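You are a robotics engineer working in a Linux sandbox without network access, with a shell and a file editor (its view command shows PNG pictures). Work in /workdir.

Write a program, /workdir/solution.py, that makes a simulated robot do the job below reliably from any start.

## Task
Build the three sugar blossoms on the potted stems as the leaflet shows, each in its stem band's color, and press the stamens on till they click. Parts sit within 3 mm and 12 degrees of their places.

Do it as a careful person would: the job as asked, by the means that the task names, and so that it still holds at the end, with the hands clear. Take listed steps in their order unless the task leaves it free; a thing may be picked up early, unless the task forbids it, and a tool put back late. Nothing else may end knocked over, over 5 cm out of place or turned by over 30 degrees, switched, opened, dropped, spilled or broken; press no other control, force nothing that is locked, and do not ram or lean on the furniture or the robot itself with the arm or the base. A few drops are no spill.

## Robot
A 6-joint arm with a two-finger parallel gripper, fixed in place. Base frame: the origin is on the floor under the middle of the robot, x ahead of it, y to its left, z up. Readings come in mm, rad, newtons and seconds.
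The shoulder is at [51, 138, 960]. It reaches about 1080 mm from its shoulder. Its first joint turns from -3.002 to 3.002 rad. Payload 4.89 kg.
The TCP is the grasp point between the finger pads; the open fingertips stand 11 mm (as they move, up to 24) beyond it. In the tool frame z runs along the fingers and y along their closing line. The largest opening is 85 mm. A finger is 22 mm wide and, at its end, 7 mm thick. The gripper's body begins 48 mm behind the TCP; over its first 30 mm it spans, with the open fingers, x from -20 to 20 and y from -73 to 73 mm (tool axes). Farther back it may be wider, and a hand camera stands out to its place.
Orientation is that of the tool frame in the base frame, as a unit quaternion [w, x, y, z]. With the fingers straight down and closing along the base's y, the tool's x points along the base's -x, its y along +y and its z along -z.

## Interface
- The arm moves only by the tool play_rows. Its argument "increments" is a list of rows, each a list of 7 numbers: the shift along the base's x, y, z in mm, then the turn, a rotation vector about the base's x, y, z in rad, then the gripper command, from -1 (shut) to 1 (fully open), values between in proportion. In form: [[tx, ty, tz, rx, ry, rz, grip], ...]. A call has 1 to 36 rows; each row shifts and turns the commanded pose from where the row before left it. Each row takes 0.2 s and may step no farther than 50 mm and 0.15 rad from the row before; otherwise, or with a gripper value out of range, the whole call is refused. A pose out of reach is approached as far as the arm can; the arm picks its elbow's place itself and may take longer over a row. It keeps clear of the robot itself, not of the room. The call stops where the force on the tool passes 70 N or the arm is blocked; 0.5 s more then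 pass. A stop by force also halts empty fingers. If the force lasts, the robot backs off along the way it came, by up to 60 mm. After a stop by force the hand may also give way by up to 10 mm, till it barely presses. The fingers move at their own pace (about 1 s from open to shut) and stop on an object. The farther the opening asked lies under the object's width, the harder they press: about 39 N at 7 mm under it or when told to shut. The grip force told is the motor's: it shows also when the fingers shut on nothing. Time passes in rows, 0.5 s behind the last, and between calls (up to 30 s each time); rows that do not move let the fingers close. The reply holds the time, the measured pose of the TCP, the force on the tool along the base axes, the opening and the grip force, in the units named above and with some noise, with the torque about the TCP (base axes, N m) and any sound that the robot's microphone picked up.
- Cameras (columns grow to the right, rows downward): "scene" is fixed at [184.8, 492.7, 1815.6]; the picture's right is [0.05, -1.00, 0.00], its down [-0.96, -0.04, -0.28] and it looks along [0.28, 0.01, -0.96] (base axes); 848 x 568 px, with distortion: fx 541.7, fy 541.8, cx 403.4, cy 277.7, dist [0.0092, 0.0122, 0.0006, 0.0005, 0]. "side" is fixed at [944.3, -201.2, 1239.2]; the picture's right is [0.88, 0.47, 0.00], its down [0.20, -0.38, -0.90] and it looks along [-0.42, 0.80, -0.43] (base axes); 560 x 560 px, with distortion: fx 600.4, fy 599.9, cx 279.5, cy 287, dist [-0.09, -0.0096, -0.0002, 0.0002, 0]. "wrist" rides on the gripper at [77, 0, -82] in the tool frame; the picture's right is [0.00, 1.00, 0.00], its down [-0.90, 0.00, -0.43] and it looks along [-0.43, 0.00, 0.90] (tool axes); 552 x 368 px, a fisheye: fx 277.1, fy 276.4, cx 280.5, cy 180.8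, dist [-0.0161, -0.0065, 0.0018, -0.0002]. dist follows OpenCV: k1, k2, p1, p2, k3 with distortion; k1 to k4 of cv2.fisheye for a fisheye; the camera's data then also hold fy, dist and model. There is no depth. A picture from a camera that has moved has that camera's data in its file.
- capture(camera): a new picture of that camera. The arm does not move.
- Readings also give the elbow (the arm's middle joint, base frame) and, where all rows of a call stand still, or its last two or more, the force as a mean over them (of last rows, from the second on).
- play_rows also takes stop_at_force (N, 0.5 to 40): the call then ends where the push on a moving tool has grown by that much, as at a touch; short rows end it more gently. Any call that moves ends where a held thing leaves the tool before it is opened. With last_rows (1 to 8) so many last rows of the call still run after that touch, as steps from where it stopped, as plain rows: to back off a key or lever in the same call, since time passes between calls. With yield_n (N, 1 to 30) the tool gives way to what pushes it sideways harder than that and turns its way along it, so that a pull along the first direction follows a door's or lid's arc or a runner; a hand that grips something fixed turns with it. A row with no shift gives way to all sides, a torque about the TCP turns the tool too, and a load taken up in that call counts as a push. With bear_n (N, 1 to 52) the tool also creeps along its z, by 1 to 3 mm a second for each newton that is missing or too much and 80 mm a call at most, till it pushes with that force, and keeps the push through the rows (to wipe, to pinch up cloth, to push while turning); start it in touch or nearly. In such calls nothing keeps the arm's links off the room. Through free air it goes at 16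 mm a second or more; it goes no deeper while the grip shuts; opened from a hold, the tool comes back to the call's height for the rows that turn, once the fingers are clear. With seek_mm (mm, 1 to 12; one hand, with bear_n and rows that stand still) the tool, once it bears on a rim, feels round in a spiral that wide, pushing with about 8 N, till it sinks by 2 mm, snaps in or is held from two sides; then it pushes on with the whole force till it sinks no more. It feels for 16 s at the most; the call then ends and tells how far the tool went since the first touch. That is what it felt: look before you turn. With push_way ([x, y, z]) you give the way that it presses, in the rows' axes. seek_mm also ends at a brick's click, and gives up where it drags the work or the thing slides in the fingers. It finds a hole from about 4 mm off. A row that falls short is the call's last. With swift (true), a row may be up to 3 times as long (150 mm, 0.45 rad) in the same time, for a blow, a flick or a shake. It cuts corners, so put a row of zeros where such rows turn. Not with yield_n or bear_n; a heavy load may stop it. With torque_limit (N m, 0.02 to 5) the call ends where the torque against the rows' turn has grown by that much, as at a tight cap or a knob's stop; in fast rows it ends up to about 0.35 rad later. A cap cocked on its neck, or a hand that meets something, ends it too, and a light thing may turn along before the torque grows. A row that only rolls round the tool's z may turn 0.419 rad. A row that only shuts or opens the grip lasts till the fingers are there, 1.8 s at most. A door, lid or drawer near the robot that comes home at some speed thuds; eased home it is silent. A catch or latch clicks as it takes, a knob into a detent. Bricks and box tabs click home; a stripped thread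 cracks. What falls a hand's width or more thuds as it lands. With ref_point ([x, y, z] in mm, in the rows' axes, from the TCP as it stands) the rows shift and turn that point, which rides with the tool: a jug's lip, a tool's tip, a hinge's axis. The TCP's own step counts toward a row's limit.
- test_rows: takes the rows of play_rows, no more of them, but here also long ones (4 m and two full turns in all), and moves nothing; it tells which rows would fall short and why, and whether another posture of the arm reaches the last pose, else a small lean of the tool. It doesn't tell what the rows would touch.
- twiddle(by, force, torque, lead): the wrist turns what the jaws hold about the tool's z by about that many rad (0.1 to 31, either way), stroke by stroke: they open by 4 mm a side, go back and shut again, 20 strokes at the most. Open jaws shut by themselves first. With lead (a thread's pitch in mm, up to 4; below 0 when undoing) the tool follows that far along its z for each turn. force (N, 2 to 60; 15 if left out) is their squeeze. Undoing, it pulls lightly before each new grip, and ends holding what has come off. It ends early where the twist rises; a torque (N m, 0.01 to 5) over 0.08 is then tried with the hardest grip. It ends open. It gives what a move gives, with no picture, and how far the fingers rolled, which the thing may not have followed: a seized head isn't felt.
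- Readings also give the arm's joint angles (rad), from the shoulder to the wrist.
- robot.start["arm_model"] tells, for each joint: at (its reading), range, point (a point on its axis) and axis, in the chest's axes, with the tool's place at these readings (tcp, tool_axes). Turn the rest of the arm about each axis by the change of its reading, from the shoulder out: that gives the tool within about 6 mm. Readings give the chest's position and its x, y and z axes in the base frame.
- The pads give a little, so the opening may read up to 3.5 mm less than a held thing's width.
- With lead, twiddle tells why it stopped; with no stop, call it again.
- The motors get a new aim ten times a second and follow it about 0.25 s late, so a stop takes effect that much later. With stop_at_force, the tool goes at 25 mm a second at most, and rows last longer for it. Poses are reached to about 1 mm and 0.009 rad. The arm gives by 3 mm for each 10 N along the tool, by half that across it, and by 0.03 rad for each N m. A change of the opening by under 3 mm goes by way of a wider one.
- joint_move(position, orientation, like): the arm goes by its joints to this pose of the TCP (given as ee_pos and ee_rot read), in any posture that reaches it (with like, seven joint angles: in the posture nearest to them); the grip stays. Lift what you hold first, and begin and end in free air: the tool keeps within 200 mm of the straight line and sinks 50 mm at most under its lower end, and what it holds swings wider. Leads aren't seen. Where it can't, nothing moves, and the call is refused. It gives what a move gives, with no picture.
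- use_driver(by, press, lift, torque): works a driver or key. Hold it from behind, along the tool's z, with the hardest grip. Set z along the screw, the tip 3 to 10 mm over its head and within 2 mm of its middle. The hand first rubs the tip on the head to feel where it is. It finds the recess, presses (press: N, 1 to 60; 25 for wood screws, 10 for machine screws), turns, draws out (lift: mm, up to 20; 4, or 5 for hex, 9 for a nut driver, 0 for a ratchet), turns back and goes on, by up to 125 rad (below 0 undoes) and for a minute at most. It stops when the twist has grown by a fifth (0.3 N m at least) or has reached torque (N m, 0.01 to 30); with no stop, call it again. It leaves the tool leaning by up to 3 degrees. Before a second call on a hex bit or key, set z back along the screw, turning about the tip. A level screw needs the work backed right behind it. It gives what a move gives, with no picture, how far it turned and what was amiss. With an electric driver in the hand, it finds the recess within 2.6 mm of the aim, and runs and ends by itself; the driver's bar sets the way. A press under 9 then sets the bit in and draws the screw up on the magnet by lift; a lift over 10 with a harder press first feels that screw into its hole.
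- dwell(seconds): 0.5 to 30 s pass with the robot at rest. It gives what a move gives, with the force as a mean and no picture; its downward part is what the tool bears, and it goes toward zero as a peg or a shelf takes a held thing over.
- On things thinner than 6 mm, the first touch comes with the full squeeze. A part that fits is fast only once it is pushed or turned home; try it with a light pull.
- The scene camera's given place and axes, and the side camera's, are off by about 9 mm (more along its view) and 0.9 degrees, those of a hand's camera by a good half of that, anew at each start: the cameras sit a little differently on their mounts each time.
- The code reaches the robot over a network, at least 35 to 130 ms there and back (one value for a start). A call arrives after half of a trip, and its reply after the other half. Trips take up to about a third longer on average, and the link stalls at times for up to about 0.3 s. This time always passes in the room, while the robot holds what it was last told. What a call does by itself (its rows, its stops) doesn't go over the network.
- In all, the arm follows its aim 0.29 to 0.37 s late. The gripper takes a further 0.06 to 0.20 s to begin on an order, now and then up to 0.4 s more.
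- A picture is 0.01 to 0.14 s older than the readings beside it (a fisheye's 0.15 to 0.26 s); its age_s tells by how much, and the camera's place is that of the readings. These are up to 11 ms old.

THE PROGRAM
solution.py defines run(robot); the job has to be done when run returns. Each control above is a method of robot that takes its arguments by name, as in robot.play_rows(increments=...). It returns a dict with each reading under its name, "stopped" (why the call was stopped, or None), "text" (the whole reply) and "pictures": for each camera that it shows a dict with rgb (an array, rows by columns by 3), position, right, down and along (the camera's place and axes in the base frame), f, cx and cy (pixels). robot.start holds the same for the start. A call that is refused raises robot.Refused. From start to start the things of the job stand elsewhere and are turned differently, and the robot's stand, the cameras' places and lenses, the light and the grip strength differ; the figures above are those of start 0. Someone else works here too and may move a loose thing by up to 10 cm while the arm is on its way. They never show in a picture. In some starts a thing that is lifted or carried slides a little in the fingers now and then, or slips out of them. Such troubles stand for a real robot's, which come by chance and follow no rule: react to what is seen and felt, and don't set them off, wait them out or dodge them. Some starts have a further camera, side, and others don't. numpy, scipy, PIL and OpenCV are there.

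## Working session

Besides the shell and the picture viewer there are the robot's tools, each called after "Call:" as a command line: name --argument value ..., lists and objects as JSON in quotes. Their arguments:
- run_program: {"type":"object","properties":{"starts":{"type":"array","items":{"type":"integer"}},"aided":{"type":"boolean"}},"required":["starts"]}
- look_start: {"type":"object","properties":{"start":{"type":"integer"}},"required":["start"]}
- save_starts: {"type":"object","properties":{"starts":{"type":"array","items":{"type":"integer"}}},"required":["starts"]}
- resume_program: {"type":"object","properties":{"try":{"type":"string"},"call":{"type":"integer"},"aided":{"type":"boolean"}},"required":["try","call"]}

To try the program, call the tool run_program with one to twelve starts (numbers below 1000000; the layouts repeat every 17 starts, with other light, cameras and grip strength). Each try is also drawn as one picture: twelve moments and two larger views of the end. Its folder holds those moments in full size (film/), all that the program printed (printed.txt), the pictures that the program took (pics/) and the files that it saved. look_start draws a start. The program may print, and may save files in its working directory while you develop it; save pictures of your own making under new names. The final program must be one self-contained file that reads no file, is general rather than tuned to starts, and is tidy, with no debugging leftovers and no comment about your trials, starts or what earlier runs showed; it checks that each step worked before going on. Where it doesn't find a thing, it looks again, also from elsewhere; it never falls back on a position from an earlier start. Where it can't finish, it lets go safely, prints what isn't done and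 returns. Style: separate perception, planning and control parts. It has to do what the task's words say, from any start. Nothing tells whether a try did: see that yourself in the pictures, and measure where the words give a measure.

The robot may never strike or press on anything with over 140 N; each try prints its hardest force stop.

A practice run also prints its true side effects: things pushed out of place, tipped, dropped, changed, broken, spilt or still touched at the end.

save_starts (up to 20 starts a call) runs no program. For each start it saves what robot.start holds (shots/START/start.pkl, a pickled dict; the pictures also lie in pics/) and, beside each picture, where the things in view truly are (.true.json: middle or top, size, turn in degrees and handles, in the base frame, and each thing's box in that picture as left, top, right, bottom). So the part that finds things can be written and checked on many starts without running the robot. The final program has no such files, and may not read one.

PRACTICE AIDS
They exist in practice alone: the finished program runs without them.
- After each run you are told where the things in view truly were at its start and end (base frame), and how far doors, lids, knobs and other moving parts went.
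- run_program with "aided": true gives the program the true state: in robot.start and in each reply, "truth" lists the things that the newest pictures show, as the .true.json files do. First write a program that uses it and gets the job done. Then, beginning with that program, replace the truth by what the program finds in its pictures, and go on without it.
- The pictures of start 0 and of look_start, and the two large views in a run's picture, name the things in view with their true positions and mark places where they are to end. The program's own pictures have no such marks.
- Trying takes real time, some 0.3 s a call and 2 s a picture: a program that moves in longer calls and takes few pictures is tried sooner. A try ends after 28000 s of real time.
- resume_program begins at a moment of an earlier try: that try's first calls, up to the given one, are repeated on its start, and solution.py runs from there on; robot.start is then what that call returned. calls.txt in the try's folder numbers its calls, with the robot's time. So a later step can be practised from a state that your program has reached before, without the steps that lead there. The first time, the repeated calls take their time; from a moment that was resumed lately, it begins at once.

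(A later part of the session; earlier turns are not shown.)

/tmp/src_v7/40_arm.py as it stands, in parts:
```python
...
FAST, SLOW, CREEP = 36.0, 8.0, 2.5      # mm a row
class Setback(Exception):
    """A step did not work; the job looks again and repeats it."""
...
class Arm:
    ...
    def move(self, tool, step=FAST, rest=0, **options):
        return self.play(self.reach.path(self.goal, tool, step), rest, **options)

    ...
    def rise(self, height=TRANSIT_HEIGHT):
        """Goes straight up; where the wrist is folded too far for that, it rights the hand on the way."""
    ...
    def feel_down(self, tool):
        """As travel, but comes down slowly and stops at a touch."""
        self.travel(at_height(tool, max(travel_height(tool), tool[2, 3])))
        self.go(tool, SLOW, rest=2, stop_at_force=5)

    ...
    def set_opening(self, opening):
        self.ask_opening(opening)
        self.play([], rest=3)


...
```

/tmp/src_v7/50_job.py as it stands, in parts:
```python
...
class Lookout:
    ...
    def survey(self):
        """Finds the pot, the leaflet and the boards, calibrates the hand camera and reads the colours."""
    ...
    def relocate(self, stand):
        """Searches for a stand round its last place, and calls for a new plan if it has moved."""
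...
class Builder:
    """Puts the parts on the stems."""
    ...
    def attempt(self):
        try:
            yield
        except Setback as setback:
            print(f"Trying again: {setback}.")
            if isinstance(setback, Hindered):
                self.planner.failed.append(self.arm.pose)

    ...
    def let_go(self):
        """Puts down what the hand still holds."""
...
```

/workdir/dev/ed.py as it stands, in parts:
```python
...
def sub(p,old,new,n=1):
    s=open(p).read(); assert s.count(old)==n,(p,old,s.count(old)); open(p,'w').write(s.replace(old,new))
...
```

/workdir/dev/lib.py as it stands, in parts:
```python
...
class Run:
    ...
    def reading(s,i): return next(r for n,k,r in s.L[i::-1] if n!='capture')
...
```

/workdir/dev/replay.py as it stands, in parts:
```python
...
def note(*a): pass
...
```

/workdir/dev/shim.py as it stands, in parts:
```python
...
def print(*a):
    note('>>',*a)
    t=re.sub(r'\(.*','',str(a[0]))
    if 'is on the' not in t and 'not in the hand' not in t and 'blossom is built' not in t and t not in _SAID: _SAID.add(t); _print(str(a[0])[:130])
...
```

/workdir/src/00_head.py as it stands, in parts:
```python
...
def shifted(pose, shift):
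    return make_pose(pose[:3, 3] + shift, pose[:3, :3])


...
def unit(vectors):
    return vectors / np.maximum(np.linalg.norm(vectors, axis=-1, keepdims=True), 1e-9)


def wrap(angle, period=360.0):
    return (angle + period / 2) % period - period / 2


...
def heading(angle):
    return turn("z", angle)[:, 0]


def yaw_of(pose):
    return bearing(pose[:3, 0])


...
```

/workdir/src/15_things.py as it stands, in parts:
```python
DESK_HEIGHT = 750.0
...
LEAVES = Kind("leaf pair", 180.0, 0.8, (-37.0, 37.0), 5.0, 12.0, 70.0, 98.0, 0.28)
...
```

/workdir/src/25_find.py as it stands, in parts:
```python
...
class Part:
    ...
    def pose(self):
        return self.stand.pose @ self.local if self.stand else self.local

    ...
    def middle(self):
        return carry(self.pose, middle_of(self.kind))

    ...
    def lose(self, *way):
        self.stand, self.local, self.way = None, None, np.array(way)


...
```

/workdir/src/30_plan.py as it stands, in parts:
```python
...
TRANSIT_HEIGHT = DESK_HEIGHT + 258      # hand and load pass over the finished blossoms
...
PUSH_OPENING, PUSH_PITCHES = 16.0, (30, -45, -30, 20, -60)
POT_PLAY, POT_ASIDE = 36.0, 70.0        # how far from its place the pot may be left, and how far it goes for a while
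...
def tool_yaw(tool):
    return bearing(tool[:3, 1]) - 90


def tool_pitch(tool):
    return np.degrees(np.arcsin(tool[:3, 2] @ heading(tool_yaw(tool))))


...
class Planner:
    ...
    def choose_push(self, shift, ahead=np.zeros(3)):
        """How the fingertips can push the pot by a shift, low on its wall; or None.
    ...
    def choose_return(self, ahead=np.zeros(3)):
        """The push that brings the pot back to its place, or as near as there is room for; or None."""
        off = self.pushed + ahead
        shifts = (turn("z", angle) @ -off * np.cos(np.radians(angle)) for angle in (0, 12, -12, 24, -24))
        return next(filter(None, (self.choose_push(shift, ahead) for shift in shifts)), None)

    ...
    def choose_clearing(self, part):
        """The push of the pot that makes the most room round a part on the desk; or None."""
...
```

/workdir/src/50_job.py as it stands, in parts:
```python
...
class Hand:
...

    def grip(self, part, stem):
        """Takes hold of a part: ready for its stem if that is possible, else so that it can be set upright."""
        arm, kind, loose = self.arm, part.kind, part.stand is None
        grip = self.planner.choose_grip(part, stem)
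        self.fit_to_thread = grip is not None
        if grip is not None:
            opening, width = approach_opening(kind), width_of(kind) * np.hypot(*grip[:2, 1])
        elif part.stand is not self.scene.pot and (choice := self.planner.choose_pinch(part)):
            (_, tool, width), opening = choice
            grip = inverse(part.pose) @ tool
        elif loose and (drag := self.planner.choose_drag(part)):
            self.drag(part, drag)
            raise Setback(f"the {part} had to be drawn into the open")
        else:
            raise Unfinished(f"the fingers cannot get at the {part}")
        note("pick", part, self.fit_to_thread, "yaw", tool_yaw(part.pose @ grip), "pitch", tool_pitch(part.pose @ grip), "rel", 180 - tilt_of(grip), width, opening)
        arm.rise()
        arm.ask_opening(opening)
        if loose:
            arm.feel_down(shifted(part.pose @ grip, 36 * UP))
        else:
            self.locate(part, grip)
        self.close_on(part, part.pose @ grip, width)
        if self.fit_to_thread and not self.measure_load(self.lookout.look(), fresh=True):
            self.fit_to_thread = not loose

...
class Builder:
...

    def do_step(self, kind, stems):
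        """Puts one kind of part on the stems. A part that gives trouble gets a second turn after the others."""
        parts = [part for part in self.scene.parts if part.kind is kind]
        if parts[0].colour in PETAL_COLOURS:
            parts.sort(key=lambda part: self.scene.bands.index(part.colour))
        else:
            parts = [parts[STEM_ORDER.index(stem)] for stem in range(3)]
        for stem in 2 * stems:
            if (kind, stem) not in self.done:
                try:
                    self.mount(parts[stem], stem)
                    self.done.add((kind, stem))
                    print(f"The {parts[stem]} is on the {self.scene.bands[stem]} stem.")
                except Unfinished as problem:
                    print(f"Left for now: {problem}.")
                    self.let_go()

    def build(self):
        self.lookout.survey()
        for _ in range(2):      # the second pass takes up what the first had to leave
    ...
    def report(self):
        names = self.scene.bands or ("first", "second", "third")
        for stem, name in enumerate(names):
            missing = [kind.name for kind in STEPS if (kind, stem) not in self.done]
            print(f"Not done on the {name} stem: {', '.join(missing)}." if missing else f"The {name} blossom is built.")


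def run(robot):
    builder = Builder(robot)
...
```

```bash
cd /workdir; cat src/25_find.py; cat src/15_things.py
```

```text
def planar(search, turn_search, height_doubt=0.05):
    """The freedom of a thing that stands upright."""
    spin = np.radians(turn_search)
    return Freedom(np.eye(6)[[0, 1, 2, 5]], [search, search, 0, spin], [search, search, height_doubt, spin + 1e-4])


def colour_score(shape, pose, views, obstacles=NO_FACES):
    """How much better the shape's spots show its colours than its gaps do, and what share of them is seen."""
    points, signs, colours = carry(pose, shape.spots[:, :3]), shape.spots[:, 3], np.array(shape.spot_colours)
    sums, counts = np.zeros(len(points)), np.zeros(len(points))
    for view in views:
        seen, pixels = view.sees(points, np.r_[carry(pose, shape.faces), obstacles], 8.0), view.project(points)
        for colour in set(colours[seen]):
            chosen = seen & (colours == colour)
            sums[chosen] += sample(view.likeness(colour), pixels[None, chosen])[0]
        counts += seen
    spot, gap = (sums[signs == sign].sum() / max(counts[signs == sign].sum(), 1) for sign in (1, -1))
    return spot - gap, np.mean(counts[signs > 0] > 0)


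def find_by_colour(shape, views, centre, radius, step, yaws):
    """The upright pose within radius of centre, with one of the yaws, at which the shape's colours fit best."""
    spots = shape.spots
    weights = spots[:, 3] / np.where(spots[:, 3] > 0, np.sum(spots[:, 3] > 0), np.sum(spots[:, 3] < 0))
    inner, border = int(radius / step), int(np.linalg.norm(spots[:, :2], axis=1).max() / step) + 2
    axis = step * np.arange(-inner - border, inner + border + 1)
    plane = np.stack(np.meshgrid(axis, axis, [0.0], indexing="ij"), axis=-1)[:, :, 0] + centre
    levels = 6 * np.round(spots[:, 2] / 6)
    maps = {}
    for level in set(levels):
        pixels = [view.project(plane + level * UP) for view in views]
        seen = [view.shows(at) * sample(view.clear_part(), at) for view, at in zip(views, pixels)]
        for colour in set(itertools.compress(shape.spot_colours, levels == level)):
            total = sum(sample(view.likeness(colour), at) * mask for view, at, mask in zip(views, pixels, seen))
            maps[colour, level] = cv2.GaussianBlur(total / np.maximum(sum(seen), 1), (0, 0), 0.7)
    best, size = (-np.inf, None), 2 * inner + 1
    for yaw in yaws:
        cells = border + np.round(spots[:, :3] @ turn("z", yaw).T / step).astype(int)
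        total = sum(np.float32(weight) * maps[colour, level][i:i + size, j:j + size]
                    for weight, colour, level, (i, j, _) in zip(weights, shape.spot_colours, levels, cells))
        i, j = np.unravel_index(np.argmax(total), total.shape)
        if total[i, j] > best[0]:
            best = total[i, j], upright(plane[border + i, border + j], yaw)
    return best


def find_upright(shape, views, guess, radius, spin):
    """Searches by colour within radius and spin of a guess, first coarsely and then finely."""
    _, pose = find_by_colour(shape, views, guess[:3, 3], radius, 4.0, yaw_of(guess) + np.arange(-spin, spin, 4.0))
    return find_by_colour(shape, views, pose[:3, 3], 8, 1.5, yaw_of(pose) + np.arange(-5, 5.1, 1.0))


def read_colours(shapes_by_colour, poses, views):
    """Gives each of three things another of the three petal colours."""
    scores = [{colour: colour_score(shapes_by_colour(colour), pose, views)[0] for colour in PETAL_COLOURS}
              for pose in poses]
    return max(itertools.permutations(PETAL_COLOURS),
               key=lambda colours: sum(score[colour] for score, colour in zip(scores, colours)))


def key_points(view):
    grey = np.log(view.rgb.mean(axis=-1) + 8)
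    grey = np.clip(128 + 170 * (grey - cv2.GaussianBlur(grey, (0, 0), 12)), 0, 255).astype(np.uint8)
    mask = cv2.erode((view.clear_part() > 0.9).astype(np.uint8), np.ones((13, 13)))
    detector = cv2.SIFT_create(1500, contrastThreshold=0.02, enable_precise_upscale=True)
    points, marks = detector.detectAndCompute(grey, mask)
    if len(points) < 2:
        return None
    return view.local_rays([point.pt for point in points]), np.sqrt(marks / marks.sum(axis=1, keepdims=True))


Matches = namedtuple("Matches", "views rays")


def match_views(views):
    """Pairs of views that show the same small mark, and the rays to it in the two cameras' frames."""
    found = [key_points(view) for view in views]
    pairs, rays = [], []
    for i, j in itertools.combinations([index for index, points in enumerate(found) if points], 2):
        for near, far in cv2.BFMatcher().knnMatch(found[i][1], found[j][1], k=2):
            if near.distance < 0.75 * far.distance:
                pairs.append((i, j))
                rays.append((found[i][0][near.queryIdx], found[j][0][near.trainIdx]))
    return Matches(np.array(pairs, int).reshape(-1, 2), np.array(rays).reshape(-1, 2, 3))


def matched_rays(matches, poses):
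    """For cameras at these poses: the first camera's place, the way to the second, and both rays."""
    first, second = poses[matches.views[:, 0]], poses[matches.views[:, 1]]
    a = np.einsum("nij,nj->ni", first[:, :3, :3], matches.rays[:, 0])
    b = np.einsum("nij,nj->ni", second[:, :3, :3], matches.rays[:, 1])
    return first[:, :3, 3], second[:, :3, 3] - first[:, :3, 3], a, b


def calibrate_mount(views, matches):
    """How the hand camera really sits relative to its given pose, or None if the matches do not tell."""
    given = np.array([view.given_pose for view in views])

    def epipolar_errors(twist):
        _, baseline, a, b = matched_rays(matches, given @ twisted(np.eye(4), twist))
        planes = np.cross(unit(baseline), a), np.cross(unit(baseline), b)
        slope = np.sqrt(np.sum(np.square(planes), axis=(0, 2)) + 1e-9)
        return views[0].focal[0] * np.sum(planes[0] * b, axis=1) / slope

    twist, usual = np.zeros(6), np.array([4, 4, 4, 0.01, 0.01, 0.01])
    for limit, scale in ((15, 2.0), (3, 0.5), (1.2, 0.3)):
        good = np.abs(epipolar_errors(twist)) < limit
        twist = least_squares(lambda x: np.r_[epipolar_errors(x)[good], 0.2 * x / usual], twist,
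                              loss="cauchy", f_scale=scale, x_scale=usual).x
    return twisted(np.eye(4), twist) if good.sum() >= 80 and np.all(np.abs(twist) < 6 * usual) else None


def find_leaflet(views, matches):
    """Points that cover the leaflet: the slanted plane on which most of the raised marks lie."""
    eye, baseline, a, b = matched_rays(matches, np.array([view.pose for view in views]))
    normal = np.cross(a, b)
    parallax = np.linalg.norm(normal, axis=1)
    along = np.sum(np.cross(baseline, b) * normal, axis=1) / np.maximum(parallax, 1e-6) ** 2
    points = eye + along[:, None] * a
    points = points[(parallax > 0.15) & (np.abs(np.sum(baseline * unit(normal), axis=1)) < 0.003 * along)
                    & (points[:, 2] > DESK_HEIGHT + 20)]
    if len(points) < 30:
        return np.zeros((0, 3))
    trios = points[np.random.default_rng(0).integers(len(points), size=(300, 3))]
    normals = unit(np.cross(trios[:, 1] - trios[:, 0], trios[:, 2] - trios[:, 0]))
    near = np.abs(points @ normals.T - np.sum(normals * trios[:, 0], axis=1)) < 2.5
    points = points[near[:, np.argmax(near.sum(axis=0) * (np.abs(np.abs(normals[:, 2]) - 0.5) < 0.3))]]
    middle = points.mean(axis=0)
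    normal = np.linalg.svd(points - middle, full_matrices=False)[2][2]
    across = unit(np.cross(UP, normal * np.sign(normal[2])))
    upward = np.cross(normal * np.sign(normal[2]), across)
    foot = middle - upward * (middle[2] - DESK_HEIGHT) / upward[2]
    sheet = make_pose(foot, np.c_[across, upward, np.cross(across, upward)])
    left, right = np.percentile(carry(inverse(sheet), points)[:, 0], [0.5, 99.5])
    width, height = LEAFLET_SIZE
    return carry(sheet, grid((min(right - width + 10, left), 0, 0), (max(left + width - 10, right), height, 0), 10))


def colour_cast(views, leaflet):
    """The tint of light and camera, from the leaflet's paper."""
    tints = [sample(view.chroma(), view.project(leaflet[None, view.sees(leaflet)]))[0]
             for view in views if view.sees(leaflet).any()]
    return np.clip(np.median(np.concatenate(tints), axis=0) - PAPER, -0.2, 0.2) if tints else np.zeros(2)


class Part:
    """A sugar part.

    local is its pose on its stand, or in the base frame while it has none. While that is not known either,
    way holds the place at which it was lost, or the ends of that stretch.
    """

    def __init__(self, kind, colour, stand, local):
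        self.kind, self.colour, self.stand, self.local = kind, colour, stand, local
        self.way = None

    def __str__(self):
        return f"{self.colour} {self.kind.name}"

    @property
    def shape(self):
        return part_shape(self.kind, self.colour)

    @property
    def pose(self):
        return self.stand.pose @ self.local if self.stand else self.local

    @property
    def solid(self):
        return carry(self.pose, part_solid(self.kind))

    @property
    def middle(self):
        return carry(self.pose, middle_of(self.kind))

    def put(self, stand, pose):
        self.stand, self.local = stand, inverse(stand.pose) @ pose if stand else pose

    def lose(self, *way):
        self.stand, self.local, self.way = None, None, np.array(way)


class Stand:
    """A loose thing that carries parts: the pot or a board."""

    def __init__(self, name, body, solid):
        self.name, self.body, self.solid, self.pose = name, body, solid, None


class Scene:
    """What is known of the pot, the boards and the parts."""

    def __init__(self):
        self.pot = Stand("pot", pot_shape(["petal"] * 3), pot_solid())
        self.bands = None
        self.boards = [Stand(name, Shape(), board_solid(pins)) for name, pins in BOARDS.items()]
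        self.leaflet = np.zeros((0, 3))
        plain = {LEAVES: "green", CALYX: "green", STAMEN: "yellow"}
        self.parts = [Part(kind, plain.get(kind, "petal"), board, upright((x, y, POST_HEIGHT)))
                      for board in self.boards for kind, x, y in BOARDS[board.name]]

    def parts_on(self, stand, but=None):
        return [part for part in self.parts if part.stand is stand and part is not but]

    def known_parts(self, but=None):
        return [part for part in self.parts if part.local is not None and part is not but]

    def shape_of(self, stand, but=None):
        shape = Shape().add(stand.body)
        for part in self.parts_on(stand, but):
            shape.add(part.shape, part.local, gaps=stand is not self.pot)
        return shape

    def solid_of(self, stand, but=None):
        return np.concatenate([carry(stand.pose, stand.solid)] + [part.solid for part in self.parts_on(stand, but)])

    def solid(self, but=None):
        """Points on all that the hand has to keep off, except for one part or one stand with its parts."""
        stands = [self.solid_of(stand, but) for stand in [self.pot] + self.boards if stand is not but]
        loose = [part.solid for part in self.known_parts(but) if part.stand is None]
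        return np.concatenate(stands + loose + [self.leaflet])

    def faces(self):
        """The faces of the pot and the parts, which may hide other things."""
        parts = [carry(part.pose, part.shape.faces) for part in self.known_parts()]
        return np.concatenate([carry(self.pot.pose, self.pot.body.faces)] + parts)

    def coloured(self):
        """The things whose places are known, as (colour, points)."""
        things = [(part.colour, part.solid) for part in self.known_parts()]
        pot = carry(self.pot.pose, self.pot.solid)
        stems = pot[:, 2] > DESK_HEIGHT + 100
        things += [(colour, np.r_[pot[stems], self.leaflet]) for colour in ("green", "yellow") + PETAL_COLOURS]
        return things + [("white", pot[~stems])]

    def resting_places(self, centre, radius):
        """Rows of points where a part may have come to rest: low down round a centre, and on the pot."""
        low = grid(centre + (-radius, -radius, 6), centre + (radius, radius, 6), 4)
        low = low[carry(inverse(self.workplace()), low)[:, 1] > DESK_EDGE] + np.arange(0, 33, 8)[:, None, None] * UP
        high = carry(self.pot.pose, grid((-105, -45, 66), (105, 50, 200), 4.5))
        points = np.r_[low.reshape(-1, 3), high[np.linalg.norm(high[:, :2] - centre[:2], axis=1) < radius]]
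        return points[:len(points) // 100 * 100].reshape(-1, 100, 3)

    def workplace(self):
        """A frame on the desk between the boards, with x along their row and y away from the desk's edge."""
        first, second = (board.pose for board in self.boards)
        row = first[:3, 3] - second[:3, 3]
        return upright((first[:3, 3] + second[:3, 3]) / 2, bearing(row * np.sign(row @ first[:3, 0])))

    def collar(self, stem):
        return self.pot.pose @ upright(COLLARS[stem])

    def seat(self, kind, stem):
        return self.collar(stem) @ upright(kind.seat * UP)

    def discover(self, stand, views, guess, radius, spin=180):
        """Searches for a stand round a guess; tells whether it was found."""
        score, pose = find_upright(self.shape_of(stand), views, guess, radius, spin)
        note("discover", stand.name, score, pose[:3, 3], yaw_of(pose))
        return score > 0.22 and self.confirm(stand, views, pose, 0.17)

    def confirm(self, stand, views, pose, least=0.22):
        """Fits a stand near a pose and keeps the fit if both its edges and its colours agree with the views."""
        shape = self.shape_of(stand)
        if not len(shape.edges):
            return False
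        fit = fit_edges(shape, pose, views, planar(4, 3, 1.0 if stand.pose is None else 0.05))
        score, share = colour_score(shape, fit.pose, views)
        note("confirm", stand.name, "edge", fit.score, fit.seen, "colour", score, share, fit.pose[:3, 3], yaw_of(fit.pose))
        if fit.score < least or score < 0.35 or (share < 0.15 and fit.seen < 100):
            return False
        stand.pose = fit.pose
        return True

    def stays(self, stand, view):
        """Whether a close view shows a stand where it was."""
        fit = fit_edges(self.shape_of(stand), stand.pose, [view], planar(3, 2))
        note("stays", stand.name, fit.score, fit.seen, twist_between(stand.pose, fit.pose)[[0, 1, 5]] * [1, 1, 57])
        return fit.score > 0.14

    def track(self, stand, views):
        """Follows a stand that may have been moved, in views from all round. A board is known by its parts."""
        if stand is self.pot:
            return self.discover(stand, views, stand.pose, 140) or self.confirm(stand, views, stand.pose, 0.17)
        return (self.confirm(stand, views, stand.pose, 0.17)
                or len(self.parts_on(stand)) > 1 and self.discover(stand, views, stand.pose, 140, spin=72))

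    def read_band_colours(self, views):
        self.bands = read_colours(stem_shape, [self.collar(stem) for stem in range(3)], views)
        self.pot.body = pot_shape(self.bands)

    def read_ring_colours(self, views):
        for kind in (LARGE_RING, SMALL_RING):
            rings = [part for part in self.parts if part.kind is kind]
            colours = read_colours(functools.partial(part_shape, kind), [ring.pose for ring in rings], views)
            for ring, colour in zip(rings, colours):
                ring.colour = colour

    def measure_part(self, part, views):
        """Fits an upright part at any spin; returns the fit, or None if the views do not show it there."""
        others = carry(part.stand.pose, self.shape_of(part.stand, but=part).faces) if part.stand else NO_FACES
        spins = [0.0] if part.kind is STAMEN else np.arange(0, part.kind.period, 20.0 if part.kind is LEAVES else 12.0)
        spin_search = 0 if part.kind is STAMEN else np.radians(10)
        freedom = Freedom(np.eye(6)[[0, 1, 2, 5]], [2.5, 2.5, 0, spin_search], [2, 2, 0.3, 1e-4 + 2 * spin_search])
        start = upright(part.pose[:3, 3], yaw_of(part.pose))
        fits = [fit_edges(part.shape, start @ upright((0, 0, 0), wrap(spin, part.kind.period)), views, freedom, others)
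                for spin in spins]
        fit = max(fits, key=lambda fit: fit.score)
        score, _ = colour_score(part.shape, fit.pose, views, others)
        note("part", part, "edge", fit.score, fit.seen, "colour", score, _, "moved", fit.pose[:3, 3] - start[:3, 3],
             wrap(yaw_of(fit.pose) - yaw_of(start), part.kind.period), np.array([f.score for f in fits]))
        return fit if fit.score > part.kind.faintest and (score > 0.25 or part.stand is self.pot) else None

    def spin_error(self, part):
        return abs(wrap(yaw_of(part.pose) - yaw_of(self.pot.pose), part.kind.period)) * (part.kind is not STAMEN)

    def measure_spindle(self, stem, views):
        """The collar's pose, from that stem's own outline."""
        parts = Shape()
        for part in self.parts_on(self.pot):
            parts.add(part.shape, part.pose)
        collar = self.collar(stem)
        fit = fit_edges(stem_shape(self.bands[stem]), collar, views,
                        Freedom(np.eye(6)[:3], [1.5, 1.5, 0], [0.7, 0.7, 0.3]), parts.faces)
        note("spindle", stem, "edge", fit.score, fit.seen, "moved", fit.pose[:3, 3] - collar[:3, 3], fit.spread)
        return fit.pose


def measure_held(part, held, view, fresh):
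    """Fits a held part's pose in the tool's frame, from a view in that frame.

    One camera cannot tell a shift across the pads from one along them. A part that was just gripped is
    as high as it stood; later it moves by sliding down, or by tipping about the line between the pads.
    """
    down = unit(-held[:3, 2] * (1, 0, 1))
    twists = np.r_[np.eye(6)[:1], [np.r_[down, 0, 0, 0]], np.eye(6)[[1, 4, 3, 5]]]
    search = [2.5, 0, 0.8, 0, 0, 0] if fresh else [0, 2, 0, 0.15, 0, 0]
    doubt = [1.5, 0.15, 0.6, 0.04, 0.02, 0.05] if fresh else [0.15, 2, 0.3, 0.08, 0.02, 0.05]
    count = 3 if part.kind is STAMEN else 6
    starts = [shifted(held, slide * down) for slide in ([0] if fresh else [0, 4, 8, 12, -4])]
    if not fresh and part.kind is not STAMEN:
        pads = carry(held, part.kind.level * UP)
        starts += [make_pose(pads, turn("y", angle)) @ shifted(held, -pads) for angle in (-20, 20)]
    freedom = Freedom(twists[:count], search[:count], doubt[:count])
    fits = [fit_edges(part.shape, start, [view], freedom) for start in starts]
    fit = max(fits, key=lambda fit: fit.score * (1.25 if fit is fits[0] else 1))
    note("held", part, fresh, "edge", fit.score, np.array([f.score for f in fits]), twist_between(held, fit.pose) * [1, 1, 1, 57, 57, 57])
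    return fit

DESK_HEIGHT = 750.0
POST_HEIGHT = 25.0          # the parts wait on pins, this far above the desk
BORE = 2.5
SPINDLE = 37.0              # from a stem's collar to its tip
COLLARS = np.array([[76.1, 0.0, 144.2], [0.0, 20.0, 164.2], [-76.1, 0.0, 134.2]])     # in the pot's frame
BOWL = upright((0, 4, 0))
RIM_HEIGHT, SOIL_HEIGHT = 64.7, 60.0
STALKS = np.array([[(10, 2, 60), (34, 0, 81), (53, 0, 93), (68, 0, 104), (76, 0, 118)],
                   [(0, 8, 60), (0, 8, 94), (0, 13, 113), (0, 17, 132), (0, 19, 141)],
                   [(-10, 3, 60), (-34, 0, 78), (-54, 0, 88), (-70, 0, 97), (-76, 0, 109)]], float)
BOARD_BOX = np.array([(-134.0, -74.0, 0.0), (134.0, 91.0, 8.5)])
LEAFLET_SIZE = (420.0, 300.0)
DESK_EDGE, CLUTTER = -150.0, 140.0      # from the boards' row: where the desk ends, and where other things may stand
PETAL_COLOURS = ("purple", "pink", "white")

LEAF = [(2.2, 5.3, 1.5), (6.0, 8.0, 2.5), (9.0, 12.0, 3.5), (10.6, 18.0, 4.3), (9.4, 24.0, 4.6),
        (6.1, 30.0, 4.8), (2.9, 34.0, 4.9), (0.0, 37.3, 5.1)]
SEPAL = [(2.3, 6.5, 8.8), (3.7, 7.5, 9.6), (4.7, 9.5, 10.5), (3.7, 11.5, 10.9), (2.2, 13.0, 11.1), (0.0, 14.4, 11.3)]
LARGE_PETAL = [(14.2, 19.6, 10.6), (13.6, 21.7, 11.0), (12.6, 23.8, 11.7), (11.2, 25.3, 12.1), (9.6, 26.4, 12.4),
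               (7.9, 27.5, 12.7), (6.0, 28.3, 12.8), (4.0, 28.6, 12.8), (2.0, 28.2, 12.4), (0.0, 27.3, 12.0)]
SMALL_PETAL = [(10.8, 14.8, 10.9), (10.3, 16.6, 11.8), (9.6, 18.0, 12.5), (8.4, 19.0, 12.8), (7.2, 19.8, 13.1),
               (5.9, 20.5, 13.3), (4.5, 21.0, 13.4), (3.0, 21.0, 13.2), (1.4, 20.7, 12.8), (0.0, 20.2, 12.3)]

# A part's frame has its origin under the hub. Built as the leaflet shows, its axes are the pot's.
# period: its symmetry; seat: its height above the collar. It is gripped along its y: span is its
# extent there, level the height at which the pads touch and depth how far the fingertips pass that.
# Let go on the desk, it falls upright from a tilt under righting and upside down from one over overturning.
# faintest: the least edge score at which it counts as seen.
Kind = namedtuple("Kind", "name period seat span level depth righting overturning faintest")
LEAVES = Kind("leaf pair", 180.0, 0.8, (-37.0, 37.0), 5.0, 12.0, 70.0, 98.0, 0.28)
CALYX = Kind("calyx", 72.0, 6.8, (-11.8, 14.5), 11.3, 9.0, 25.0, 98.0, 0.17)
LARGE_RING = Kind("large ring", 72.0, 17.5, (-26.7, 28.2), 12.8, 12.0, 90.0, 98.0, 0.17)
SMALL_RING = Kind("small ring", 72.0, 23.5, (-20.6, 19.9), 13.3, 8.0, 90.0, 98.0, 0.12)
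STAMEN = Kind("stamen", 360.0 / 7, 29.5, (-6.3, 6.3), 10.0, 3.5, 25.0, 150.0, 0.13)
STEPS = (LEAVES, CALYX, LARGE_RING, SMALL_RING, STAMEN)

# The pins of the two boards: kind, x, y.
BOARDS = {
    "board of greens": [(LEAVES, x, 42) for x in (-90, 0, 90)] + [(CALYX, x, -42) for x in (-112.5, -67.5, -22.5)]
                       + [(STAMEN, x, -42) for x in (22.5, 67.5, 112.5)],
    "board of petals": [(LARGE_RING, x, 42) for x in (-90, 0, 90)] + [(SMALL_RING, x, -42) for x in (-90, 0, 90)],
}


@functools.lru_cache(maxsize=None)
def part_shape(kind, colour):
    if kind is LEAVES:
        beside = [(x, y, 4) for x in (-19, 19) for y in (-18, 18)] + [(0, -46, 4), (0, 46, 4)]
        return hub(5.6, 5.2, colour).add(blade_ring(LEAF, 2, (0, 12, 2.5), colour, 24)).add_spots(beside, colour, -1)
    if kind is CALYX:
        shape = hub(6.8, 10.4, colour).add(blade_ring(SEPAL, 5, (0, 8, 8.5), colour, 8))
        return shape.add_spots(circle(21, 10, 8), colour, -1)
    if kind is STAMEN:
        shape = Shape().add_tube(-0.4, 11, 5.8, colour).add_rim(5.8, -0.4, colour).add_rim(2, -0.4, colour, hole=True)
        return shape.add_spots(circle(2.5, 8, 5), colour).add_spots(circle(17, 8, 6), colour, -1)
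    petal, first, radius = (LARGE_PETAL, 0, 29) if kind is LARGE_RING else (SMALL_PETAL, 180, 21.5)
    shape = hub(5.7, 5.4, "pale" if colour == "white" else colour)
    shape.add(blade_ring(petal, 5, (0, 0, 1.0), colour, 12, first))
    return shape.add_spots(circle(radius + 8, 12, 10), colour, -1)


def stem_shape(colour):
    """Band, collar and spindle, with the origin on top of the collar."""
    shape = Shape().add_tube(-21.7, -2.8, 4.7, colour).add_rim(4.7, -21.7, colour)
    shape.add_tube(-2.8, 0, 5.7, "green").add_rim(5.7, 0, "green").add_rim(5.7, -2.8, "green")
    shape.add_tube(0, 33, 1.75, "green").add_tube(33, 36, 1.75, "green", 1.1).add_rim(1.1, 36, "green")
    shape.add_spots([(0, 0, z) for z in (-20, -17, -14, -11)], colour)
    return shape.add_spots([(0, 0, z) for z in (-1, 6, 14, 22, 30)], "green")


def wall_radius(height):
    return 38 + 12 * height / RIM_HEIGHT


def bowl_shape():
    shape = Shape().add_rim(50, RIM_HEIGHT, "white").add_rim(45, RIM_HEIGHT, "white", hole=True)
    shape.add_strip(circle(38, 0, 20), circle(49, RIM_HEIGHT - 1, 20))
    shape.add_spots(np.r_[circle(15, SOIL_HEIGHT, 4), circle(31, SOIL_HEIGHT, 10)], "soil")
    shape.add_spots(circle(47.5, RIM_HEIGHT, 10), "white").add_spots(circle(64, SOIL_HEIGHT, 10), "soil", -1)
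    return shape.add_spots(circle(28, SOIL_HEIGHT, 5), "white", -1)


def pot_shape(colours):
    shape = Shape().add(bowl_shape(), BOWL)
    for collar, colour in zip(COLLARS, colours):
        shape.add(stem_shape(colour), upright(collar))
    return shape


def grid(low, high, step):
    axes = [np.linspace(a, b, int((b - a) / step) + 2) if b > a else [a] for a, b in zip(low, high)]
    return np.stack(np.meshgrid(*axes), axis=-1).reshape(-1, 3)


@functools.lru_cache(maxsize=None)
def part_solid(kind, cell=3.0):
    shape = Shape().add(part_shape(kind, "green"))
    if kind is STAMEN:
        shape.add_tube(15.5, 17.5, 5.8, "yellow")
    return shape.cloud(cell)


def middle_of(kind):
    points = part_solid(kind)
    return np.array([0, 0, (points[:, 2].min() + points[:, 2].max()) / 2])


def radius_of(kind):
    return np.linalg.norm(part_solid(kind) - middle_of(kind), axis=1).max()


def pot_solid():
    """Points on the pot and its stems, to keep the hand off."""
    wall = [circle(wall_radius(z), z, 56) for z in np.linspace(0, RIM_HEIGHT, 11)]
    soil = [circle(radius, SOIL_HEIGHT, radius) for radius in range(6, 45, 6)]
    bowl = carry(BOWL, np.concatenate(wall + [circle(45, RIM_HEIGHT, 56)] + soil))
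    stalks = [resample(stalk, 24) + offset for stalk in STALKS for offset in 2.5 * np.r_[np.eye(3), -np.eye(3)]]
    stems = [collar + circle(4.7 if z < 0 else 1.8, z, 6) for collar in COLLARS for z in np.linspace(-24, SPINDLE, 16)]
    return np.concatenate([bowl] + stalks + stems)


def board_solid(pins):
    top = grid((*BOARD_BOX[0, :2], BOARD_BOX[1, 2]), BOARD_BOX[1], 7)
    posts = [circle(4.5 if z <= POST_HEIGHT else 1.5, z, 6) + (x, y, 0) for _, x, y in pins for z in (13, 19, 25, 29)]
    return np.concatenate([top] + posts)


def finger_reach(opening):
    """How far the fingertips stand beyond the TCP."""
    return np.sqrt(57.0 ** 2 - (opening / 2 - 5.5) ** 2) - 33.0


def finger_boxes(opening):
    """Both fingers as boxes (low corner, high corner) in the tool's frame."""
    inner, tip = opening / 2, finger_reach(opening)
    side = np.array([[(-11, inner, tip - 38), (11, inner + 7.5, tip)],
                     [(-8, inner + 1, tip - 50), (8, inner + 14, tip - 9)],
                     [(-14, min(inner, 14), tip - 100), (14, inner + 28, tip - 44)]])
    return np.r_[side, np.sort(side * [1, -1, 1], axis=1)]


# Palm, wrist and camera.
HAND_BOXES = np.array([[(-20, -73, -78), (20, 73, -48)], [(-45, -55, -250), (45, 55, -78)],
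                       [(40, -24, -130), (104, 24, -72)]], float)


def finger_faces(opening):
    shape = Shape()
    for low, high in finger_boxes(opening):
        shape.add_box(low, high)
    return shape.faces
```

```bash
cd /workdir; cat dev/ed.py; cat dev/build.py; ls dev; cat dev/x_inject.py; cat dev/zone3.py; cat dev/zone.py
```

```text
F='/workdir/src/25_find.py'; L='/workdir/src/27_loose.py'; P='/workdir/src/30_plan.py'; J='/workdir/src/50_job.py'; T='/workdir/src/15_things.py'; A='/workdir/src/40_arm.py'; V='/workdir/src/20_view.py'
def sub(p,old,new,n=1):
    s=open(p).read(); assert s.count(old)==n,(p,old,s.count(old)); open(p,'w').write(s.replace(old,new))
def between(p,a,b,new):
    s=open(p).read(); i=s.index(a); j=s.index(b,i+1) if b else len(s); open(p,'w').write(s[:i]+new+s[j:])
import glob,sys,re,ast
src=''.join(open(f).read() for f in sorted(glob.glob('/workdir/src/*.py')))
if 'final' in sys.argv:
    lines=src.split('\n'); drop=set()
    for n in ast.walk(ast.parse(src)):
        if isinstance(n,ast.Expr) and isinstance(n.value,ast.Call) and getattr(n.value.func,'id','')=='note': drop|=set(range(n.lineno-1,n.end_lineno))
    src='\n'.join(l for i,l in enumerate(lines) if i not in drop)
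else: src+=open('/workdir/dev/shim.py').read()+''.join(open('/workdir/dev/%s.py'%a).read() for a in sys.argv[1:])
ast.parse(src); open('/workdir/solution.py','w').write(src); print(len(src.split('\n')),'lines')
base.py
build.py
calib.py
calls.py
cam.py
drops.pkl
dropscene.py
dropset.py
ed.py
events.py
final_err.py
heldlog.py
kin.py
lib.py
lint.py
loose0.pkl
loose1.pkl
looselib.py
m1.png
m2.png
m3.png
meas.py
mont.py
planeval.py
rect.py
replay.py
shapefit.py
shapes.pkl
shim.py
snap.py
spins.py
story.py
x0.npy
x4.npy
x6.npy
x_drag.py
x_drops.py
x_inject.py
x_moved.py
x_rise.py
zone.py
zone2.py
zone3.py
_INJ=dict(armed=False,rng=None,seen=set())
_lift=Hand.lift
def _lift2(self,h):
    _lift(self,h)
    if _INJ['rng'] is None: _INJ['rng']=np.random.default_rng(int(abs(self.arm.reading['ee_pos'][0])*10))
    if id(self.part) not in _INJ['seen']:
        _INJ['seen'].add(id(self.part)); _INJ['armed']=_INJ['rng'].random()<(0.35 if self.part.kind is LEAVES else 0.6); _INJ['name']=str(self.part)
Hand.lift=_lift2
_ga=_Spy.__getattr__
def _ga2(s,n):
    f=_ga(s,n)
    def g(**k):
        if n=='play_rows' and _INJ['armed']:
            rows=np.array(k['increments']); rng=_INJ['rng']
            if np.linalg.norm(rows[:,:2].sum(0))>60 or rng.random()<0.35:
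                _INJ['armed']=False; i=int(rng.choice([0,0,1,2,rng.integers(len(rows))])); i=min(i,len(rows)-1)
                rows=np.r_[rows,[[0]*6+[rows[-1,6]]]*2][:36]
                rows[i:,6]=np.minimum(rows[i:,6]+10/42.5,1); k=dict(k,increments=rows.tolist()); note('INJECT',_INJ['name'],i,len(rows))
        return f(**k)
    return g
_Spy.__getattr__=_ga2
_print0=_print
def print(*a):
    note('>>',*a)
    if 'is on the' not in str(a[0]) and 'not in the hand' not in str(a[0]): _print0(*a)
exec(open('/workdir/dev/zone2.py').read().split("if __name__=='__main__':\n  for n in NONE")[0])
for n in NONE[int(sys.argv[1])::2]:
    rng=np.random.default_rng(n); kind=STEPS[1:][n//2%4]; sc,Re,part=setup(n%17,kind,rng); P=Planner(sc,Re); W=sc.workplace(); t=time.time()
    push=P.choose_clearing(part); t=time.time()-t; s=None
    if push:
        sc.pot.pose=shifted(sc.pot.pose,push.shift); P.pushed=P.pushed+push.shift; s='drag' if P.choose_drag(part) else 'grip' if P.choose_grip(part,0) is not None else 'pinch' if P.choose_pinch(part) else None
    print(n,kind.name[:5],push and (np.round(W[:3,:3].T@push.shift)[:2],round(tool_pitch(push.touch))),s,'%.0fs'%t,flush=True)
exec(open('/workdir/dev/planeval.py').read().split('if __name__')[0])
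def setup(i,kind,rng):
    sc,Re=true_scene(i); leaflet(sc,125)
    for k in STEPS[:STEPS.index(kind)]:
        for st,p in enumerate([p for p in sc.parts if p.kind is k]): p.put(sc.pot,sc.seat(k,st))
    part=[p for p in sc.parts if p.kind is kind][0]
    while True:
        c=carry(sc.pot.pose,(0,4,0))+rng.uniform(50,130)*heading(rng.uniform(0,360))
        T=make_pose(c,turn('ZY',[rng.uniform(0,360),{STAMEN:90,CALYX:62}.get(kind,0)])); part.put(None,T); part.put(None,shifted(T,(750-part.solid[:,2].min())*UP))
        if cdist(part.solid,sc.solid(but=part)).min()>4 and not any(np.all(np.abs(carry(inverse(b.pose),c)[:2]-(0,8))<(140,88)) for b in sc.boards) and (c-sc.leaflet[0])@heading(yaw_of(sc.boards[0].pose)+90)<0: return sc,Re,part
def status(P,part):
    return 'grip' if P.choose_grip(part,0) is not None else 'pinch' if P.choose_pinch(part) else 'drag' if P.choose_drag(part) else None
if __name__=='__main__':
    h=int(sys.argv[1]); out=[]
    for n in range(h,102,2):
        rng=np.random.default_rng(n); kind=STEPS[1:][n//2%4]; sc,Re,part=setup(n%17,kind,rng); t=time.time(); s=status(Planner(sc,Re),part)
        out.append((n,s)); print(n,kind.name,s,'%.0fs'%(time.time()-t),flush=True)
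    pickle.dump(out,open('/tmp/zone%d.pkl'%h,'wb'))
```

```bash
cd /workdir; cat dev/shim.py; cat dev/x_drops.py; cat dev/x_drag.py; cat dev/zone2.py; cat dev/planeval.py | head -40
```

```text
# ---- development logging ----
import pickle as _pk, time as _time
_LOG=[]; _OUT=open('notes.txt','w'); _T=[0.0]; _MAX=[1800]
def _fmt(a):
    if isinstance(a,np.ndarray): return np.array2string(a,precision=2,suppress_small=True,max_line_width=300)
    if isinstance(a,(float,np.floating)): return '%.2f'%a
    return str(a)
def note(*a):
    _OUT.write('%d t%.0f '%(len(_LOG)-1,_T[0])+' '.join(map(_fmt,a))+'\n'); _OUT.flush()
_print=print; _SAID=set()
def print(*a):
    note('>>',*a)
    t=re.sub(r'\(.*','',str(a[0]))
    if 'is on the' not in t and 'not in the hand' not in t and 'blossom is built' not in t and t not in _SAID: _SAID.add(t); _print(str(a[0])[:130])
_SKIP=('time_s','ee_pos','ee_rot','wrist_force','moment','grip_width','gripper_force','joint angles','elbow','chest position','chest axes',"joints allow a turn about the tool's z of",'mean force','taken','stops so far')
def _slim(r):
    r=dict(r)
    if r.get('pictures'): r['pictures']={k:dict(p,rgb=cv2.imencode('.png',p['rgb'])[1]) for k,p in r['pictures'].items()}
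    return r
class _Spy:
    def __init__(s,r): s.r=r; s.start=r.start; s.Refused=r.Refused; _LOG.append(('start',{},_slim(r.start)))
    def __getattr__(s,n):
        def f(**k):
            if len(_LOG)>_MAX[0]: raise KeyboardInterrupt
            r=getattr(s.r,n)(**k); _LOG.append((n,k,_slim(r))); _T[0]=r.get('time_s',_T[0])
            x=[l for l in r['text'].split('\n') if l.split(':')[0] not in _SKIP and l.strip()]
            if n!='capture' and x: note('!!',n,x,r.get('ee_pos'),r.get('grip_width'))
            return r
        return f
_run=run
def run(robot):
    t=_time.time()
    try: _run(_Spy(robot))
    except KeyboardInterrupt: _print('DEV ABORT')
    except Exception:
        import traceback; _t=traceback.format_exc(); note(_t); _print('CRASH',_t[-400:])
    finally:
        _pk.dump(_LOG,open('log.pkl','wb')); _print('real %.0f s, cpu %.0f s, %d pictures'%(_time.time()-t,_time.process_time(),sum(c[0]=='capture' for c in _LOG)))

def _build(self):
    self.lookout.survey(); arm=self.arm; sc=self.scene; lk=self.lookout
    rng=np.random.default_rng(int(abs(arm.reading['ee_pos'][0])*10))
    for kind,stem in itertools.product(STEPS,STEM_ORDER):
        band=sc.bands[stem]
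        part=next(p for p in sc.parts if p.kind is kind and p.stand in sc.boards and p.colour in (band,'green','yellow'))
        if stem==0 and kind is not STAMEN and kind is not SMALL_RING:
            self.mount(part,stem); continue
        try:
            self.pick(part,stem); arm.rise(); start=arm.goal
            sp=self.planner.choose_placing(part,stem,self.held).spin
            end=at_height(sc.seat(kind,stem)@upright((0,0,0),sp)@inverse(self.held),TRANSIT_HEIGHT)
            poses=[arm.aim]+[shifted(p,arm.bias) for p in arm.reach.path(start,end,FAST)]
            tw=list(map(twist_between,poses,poses[1:]))+[np.zeros(6)]*3; k=int(rng.choice([0,0,1,2,rng.integers(len(tw)),rng.integers(len(tw))]))
            g=arm.grip; arm.ask_opening(arm.opening+5)
            arm.reading=arm.robot.play_rows(increments=[[*map(float,np.clip(t,-.149,.149)*[0,0,0,1,1,1]+t*[1,1,1,0,0,0]),g if i<k else arm.grip] for i,t in enumerate(tw)]); arm.aim=arm.reported
            self.hold(None,None); arm.ask_opening(85); arm.play([],rest=8)
            mid=np.r_[(start[:2,3]+end[:2,3])/2,750]; n0=len(_LOG)
            lk.look_round(mid,[(-60,10),(0,0),(60,10),(0,-20)],380)
            nm={'large ring':'large petal ring','small ring':'small petal ring'}.get(kind.name,kind.name)
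            T=[t for c in _LOG[n0:] if c[0]=='capture' for t in c[2]['truth'] if t['name']==nm]
            known=[p.pose[:3,3] for p in sc.parts if p.kind is kind and p.local is not None]
            T=[t for t in T if all(np.linalg.norm(np.array(t['centre'])-q)>16 for q in known)]
            if not T: note('DROP',part,k,'unseen',n0); continue
            t=T[-1]; c=np.array(t['centre']); n1=len(_LOG)
            part.put(None,upright(c-6*UP,t['yaw'])); out=bearing(c-arm.reach.shoulder)
            for yaw in (-70,0,70):
                tool=self.planner.close_up(c,out+yaw) if c[2]>700 else None
                if tool is not None: lk.look(tool)
            note('DROP',part,k,c,t['yaw'],t['tilt'],n0,n1,len(_LOG),'from',start[:2,3],'to',end[:2,3])
        except Setback as s:
            note('setback',s); self.hold(None,None); part.stand=part.local=None
Job.build=_build
_DR=dict(seen=set(),rng=np.random.default_rng(int(_time.time()*1000)%99999))
_grip=Hand.grip
def _grip2(self,part,stem):
    global DRAG_PITCHES
    if part.stand is None and id(part) not in _DR['seen'] and part.pose[2,3]<DESK_HEIGHT+24:
        _DR['seen'].add(id(part))
        if _DR['rng'].random()<0.5: return _grip(self,part,stem)
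        keep=DRAG_PITCHES; DRAG_PITCHES=(int(_DR['rng'].choice([0,0,15,30,30,-45,-60])),)
        drag=self.planner.choose_drag(part); DRAG_PITCHES=keep; drag=drag or self.planner.choose_drag(part)
        if drag:
            before=carry(part.pose,middle_of(part.kind)); t=tilt_of(part.pose); self.drag(part,drag); self.lookout.search(part)
            moved=carry(part.pose,middle_of(part.kind))-before
            note('DRAGGED',part,'pitch %.0f tilt %.0f->%.0f along %.0f of 36, total %.0f'%(tool_pitch(drag.touch),t,tilt_of(part.pose),moved@unit(drag.shift),np.linalg.norm(moved)))
    return _grip(self,part,stem)
Hand.grip=_grip2
exec(open('/workdir/dev/zone.py').read().split("if __name__=='__main__'")[0])
NONE=[8,22,38,54,56,58,60,72,86,92,3,17,19,23,25,29,31,43,63,67,71,73,79,81,83,91]
def crop(points,c,r=420): return points[np.linalg.norm(points[:,:2]-c[:2],axis=1)<r]
def access(P,part,points):
    n=0
    for yaw,pitch in itertools.product(range(0,360,20),(0,25,-25,-50)):
        ax=tool_axes(yaw,pitch); tool=make_pose(part.middle+(8+11*abs(np.sin(np.radians(pitch))))*UP-ax[:,2]*finger_reach(20),ax)
        n+=P.reach.allows(tool) and P.gap(tool,20,points)>=LEAST_GAP
    return n
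def free(P,tool,opening,points):
    return P.reach.allows(tool) and P.gap(tool,opening,points)>=LEAST_GAP and (P.passage(shifted(tool,-30*tool[:3,2]),opening,points)>=LEAST_GAP)
def ways(P,sc,a,points):
    c=carry(sc.pot.pose,BOWL[:3,3]); h=heading(a)
    A=any(free(P,make_pose(c-(r+3)*h+z*UP-ax[:,2]*24-ax[:,0]*0+(-11*np.cos(np.radians(p)))*h,ax),0,points) for z,r in ((22,44),(36,47)) for p,dy in ((30,0),(30,25),(30,-25),(-45,180),(-60,180),(-45,150),(-45,210),(-60,150),(-60,210)) for ax in [tool_axes(a+dy,p)])
    return A
def rim(P,sc,points):
    c=carry(sc.pot.pose,BOWL[:3,3]); loc=carry(inverse(sc.pot.pose@BOWL),points); pts=points[~((np.hypot(loc[:,0],loc[:,1])<51)&(loc[:,2]<65.5))]; n=0; low=0
    for a,flip,pitch,lean in itertools.product(range(0,360,15),(90,-90),(0,25,-25,-45),(0,20)):
        ax=Rotation.from_rotvec(np.radians(lean)*heading(a+90)).as_matrix()@tool_axes(a+flip,pitch)
        ok=free(P,make_pose(c+47.5*heading(a)+(61+11*abs(np.sin(np.radians(pitch))))*UP-ax[:,2]*24,ax),14,pts); n+=ok; low+=ok and pitch==0
    return n,low
if __name__=='__main__':
  for n in NONE[int(sys.argv[1])::2]:
    rng=np.random.default_rng(n); kind=STEPS[1:][n//2%4]; sc,Re,part=setup(n%17,kind,rng); P=Planner(sc,Re); home=sc.pot.pose; W=sc.workplace()
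    pts=crop(P.round_workplace(part,part.middle),part.middle); a0=access(P,part,pts); r=rim(P,sc,pts); res=[]
    others=np.r_[part.solid,sc.leaflet,np.concatenate([carry(b.pose,b.solid) for b in sc.boards])]
    for a in range(0,360,30):
        sc.pot.pose=home; A=ways(P,sc,a+yaw_of(W),np.r_[pts,part.solid]); row=[]
        for d in (38,70):
            sc.pot.pose=shifted(home,d*heading(a+yaw_of(W))); pot=np.concatenate([carry(sc.pot.pose,sc.pot.solid)]+[p.solid[::5] for p in sc.parts_on(sc.pot)])
            ok=cdist(pot,crop(others,pot[0],220)).min()>4 and carry(inverse(W),sc.pot.pose[:3,3])[1]>-55 and (d==38 or row[0]>=0)
            row.append(access(P,part,crop(P.round_workplace(part,part.middle),part.middle)) if ok else -1)
        res.append((a,A,*row))
    sc.pot.pose=home
    print(n,kind.name[:5],np.round(carry(inverse(W),part.middle)-carry(inverse(W),home[:3,3]))[:2],'now',a0,'rim',r,'best38',max(x[2] for x in res),'push38',max([x[2] for x in res if x[1]]+[-1]),'best70',max(x[3] for x in res),'push70',max([x[3] for x in res if x[1]]+[-1]),flush=True)
exec(open('/workdir/dev/lib.py').read())
costs=[]
def note(*a): costs.append(a[1])
def play(sc,R,order=(0,2,1)):
    P=Planner(sc,R); out=[]; rng=np.random.default_rng(1)
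    for kind in STEPS:
        for stem in order:
            c=[p for p in sc.parts if p.kind is kind and p.stand is not sc.pot]; part=c[rng.integers(len(c))]
            g=P.choose_grip(part,stem)
            if g is None: out.append('%s%d:NONE'%(kind.name[:2],stem)); part.put(sc.pot,sc.seat(kind,stem)); continue
            pitch=np.degrees(np.arcsin(np.clip(-g[2,0],-1,1)))
            part.local=None; _,sp,rise=P.choose_placing(part,stem,inverse(g)); lean=np.degrees(np.arcsin(g[2,1]))
            part.put(sc.pot,sc.seat(kind,stem)@upright((0,0,0),sp))
            if abs(pitch)>1 or costs[-1]>3 or rise>3: out.append('%s%d:p%.0f c%.0f'%(kind.name[:2],stem,pitch,costs[-1])+(' r%.0f'%rise if rise>1 else '')+(' l%.0f'%lean if abs(lean)>1 else ''))
    return out
def leaflet(sc,back=110):
    y=yaw_of(sc.boards[0].pose); T=upright(sc.pot.pose[:3,3]+back*heading(y+90),y)@make_pose(axes=turn('x',60))
    sc.leaflet=carry(T,grid((-210,0,0),(210,300,0),10))
if __name__=='__main__':
  for i in range(17):
    sc,R=true_scene(i); leaflet(sc); t=time.time(); o=play(sc,R); print(i,'%.0fs'%(time.time()-t),' | '.join(o))
```

```bash
cd /workdir; cat > /tmp/e1.py <<'EOF'
exec(open('/workdir/dev/ed.py').read())
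sub(J,'''    def grip(self, part, stem):
''','''    def push_pot(self, push):
        """Pushes the pot over the desk and looks where it has gone."""
        arm, pot, way = self.arm, self.scene.pot, unit(push.shift)
        before = pot.pose
        note("push", push.shift, "yaw", tool_yaw(push.touch), "pitch", tool_pitch(push.touch), push.touch[:3, 3], push.hover[:3, 3])
        arm.rise()
        arm.set_opening(PUSH_OPENING)
        arm.feel_down(push.hover)
        arm.move(shifted(push.touch, push.shift), CREEP * 2, rest=2, stop_at_force=15)
        note("pushing", arm.pose[:3, 3] - push.touch[:3, 3], arm.force, arm.reading["stopped"])
        pot.pose = shifted(before, max((arm.pose[:3, 3] - push.touch[:3, 3]) @ way, 0) * way)
        arm.move(push.hover, SLOW)
        with contextlib.suppress(Setback):
            self.lookout.relocate(pot)
        self.planner.pushed += pot.pose[:3, 3] - before[:3, 3]
        note("PUSHED", push.shift, pot.pose[:3, 3] - before[:3, 3], wrap(yaw_of(pot.pose) - yaw_of(before)), self.planner.pushed)

    def grip(self, part, stem):
''')
sub(J,'''            raise Setback(f"the {part} had to be drawn into the open")
''','''            raise Setback(f"the {part} had to be drawn into the open")
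        elif loose and part.middle[2] < DESK_HEIGHT + 45 and (push := self.planner.choose_clearing(part)):
            part.lose(part.pose[:3, 3])
            self.push_pot(push)
            raise Setback(f"the pot had to be pushed aside to get at the {part}")
''')
sub(J,'''    def do_step(self, kind, stems):
''','''    def return_pot(self):
        """Pushes the pot back to its place, if it had to be pushed aside."""
        for _ in range(3):
            if np.linalg.norm(self.planner.pushed) > 20 and (push := self.planner.choose_return()):
                with self.attempt():
                    self.hand.push_pot(push)

    def do_step(self, kind, stems):
''')
sub(J,'''                    self.let_go()

    def build(self):''','''                    self.let_go()
                self.return_pot()

    def build(self):''')
sub(J,'''else f"The {name} blossom is built.")
''','''else f"The {name} blossom is built.")
        if np.linalg.norm(self.planner.pushed) > POT_PLAY + 10:
            print("Not done: the pot could not be pushed back to its place.")
''')
EOF
python /tmp/e1.py
cat > dev/x_push.py <<'EOF'

def _build(self):
    self.lookout.survey(); sc=self.scene; P=self.planner
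    rng=np.random.default_rng(int(abs(self.arm.reading['ee_pos'][0])*10))
    self.do_step(LEAVES,[0,2]); 
    n=0
    for a in rng.permutation(np.arange(0,360,30)):
        for d in (70,36):
            push=P.choose_push(d*heading(a)-P.pushed)
            if push and (d==36 or P.choose_return(push.shift)):
                with self.attempt():
                    self.hand.push_pot(push)
                self.return_pot(); n+=1
                break
        if n>=4: break
    self.arm.rise(TRANSIT_HEIGHT+80)
Builder.build=_build
EOF
python dev/build.py x_push
```

```text
2362 lines
```

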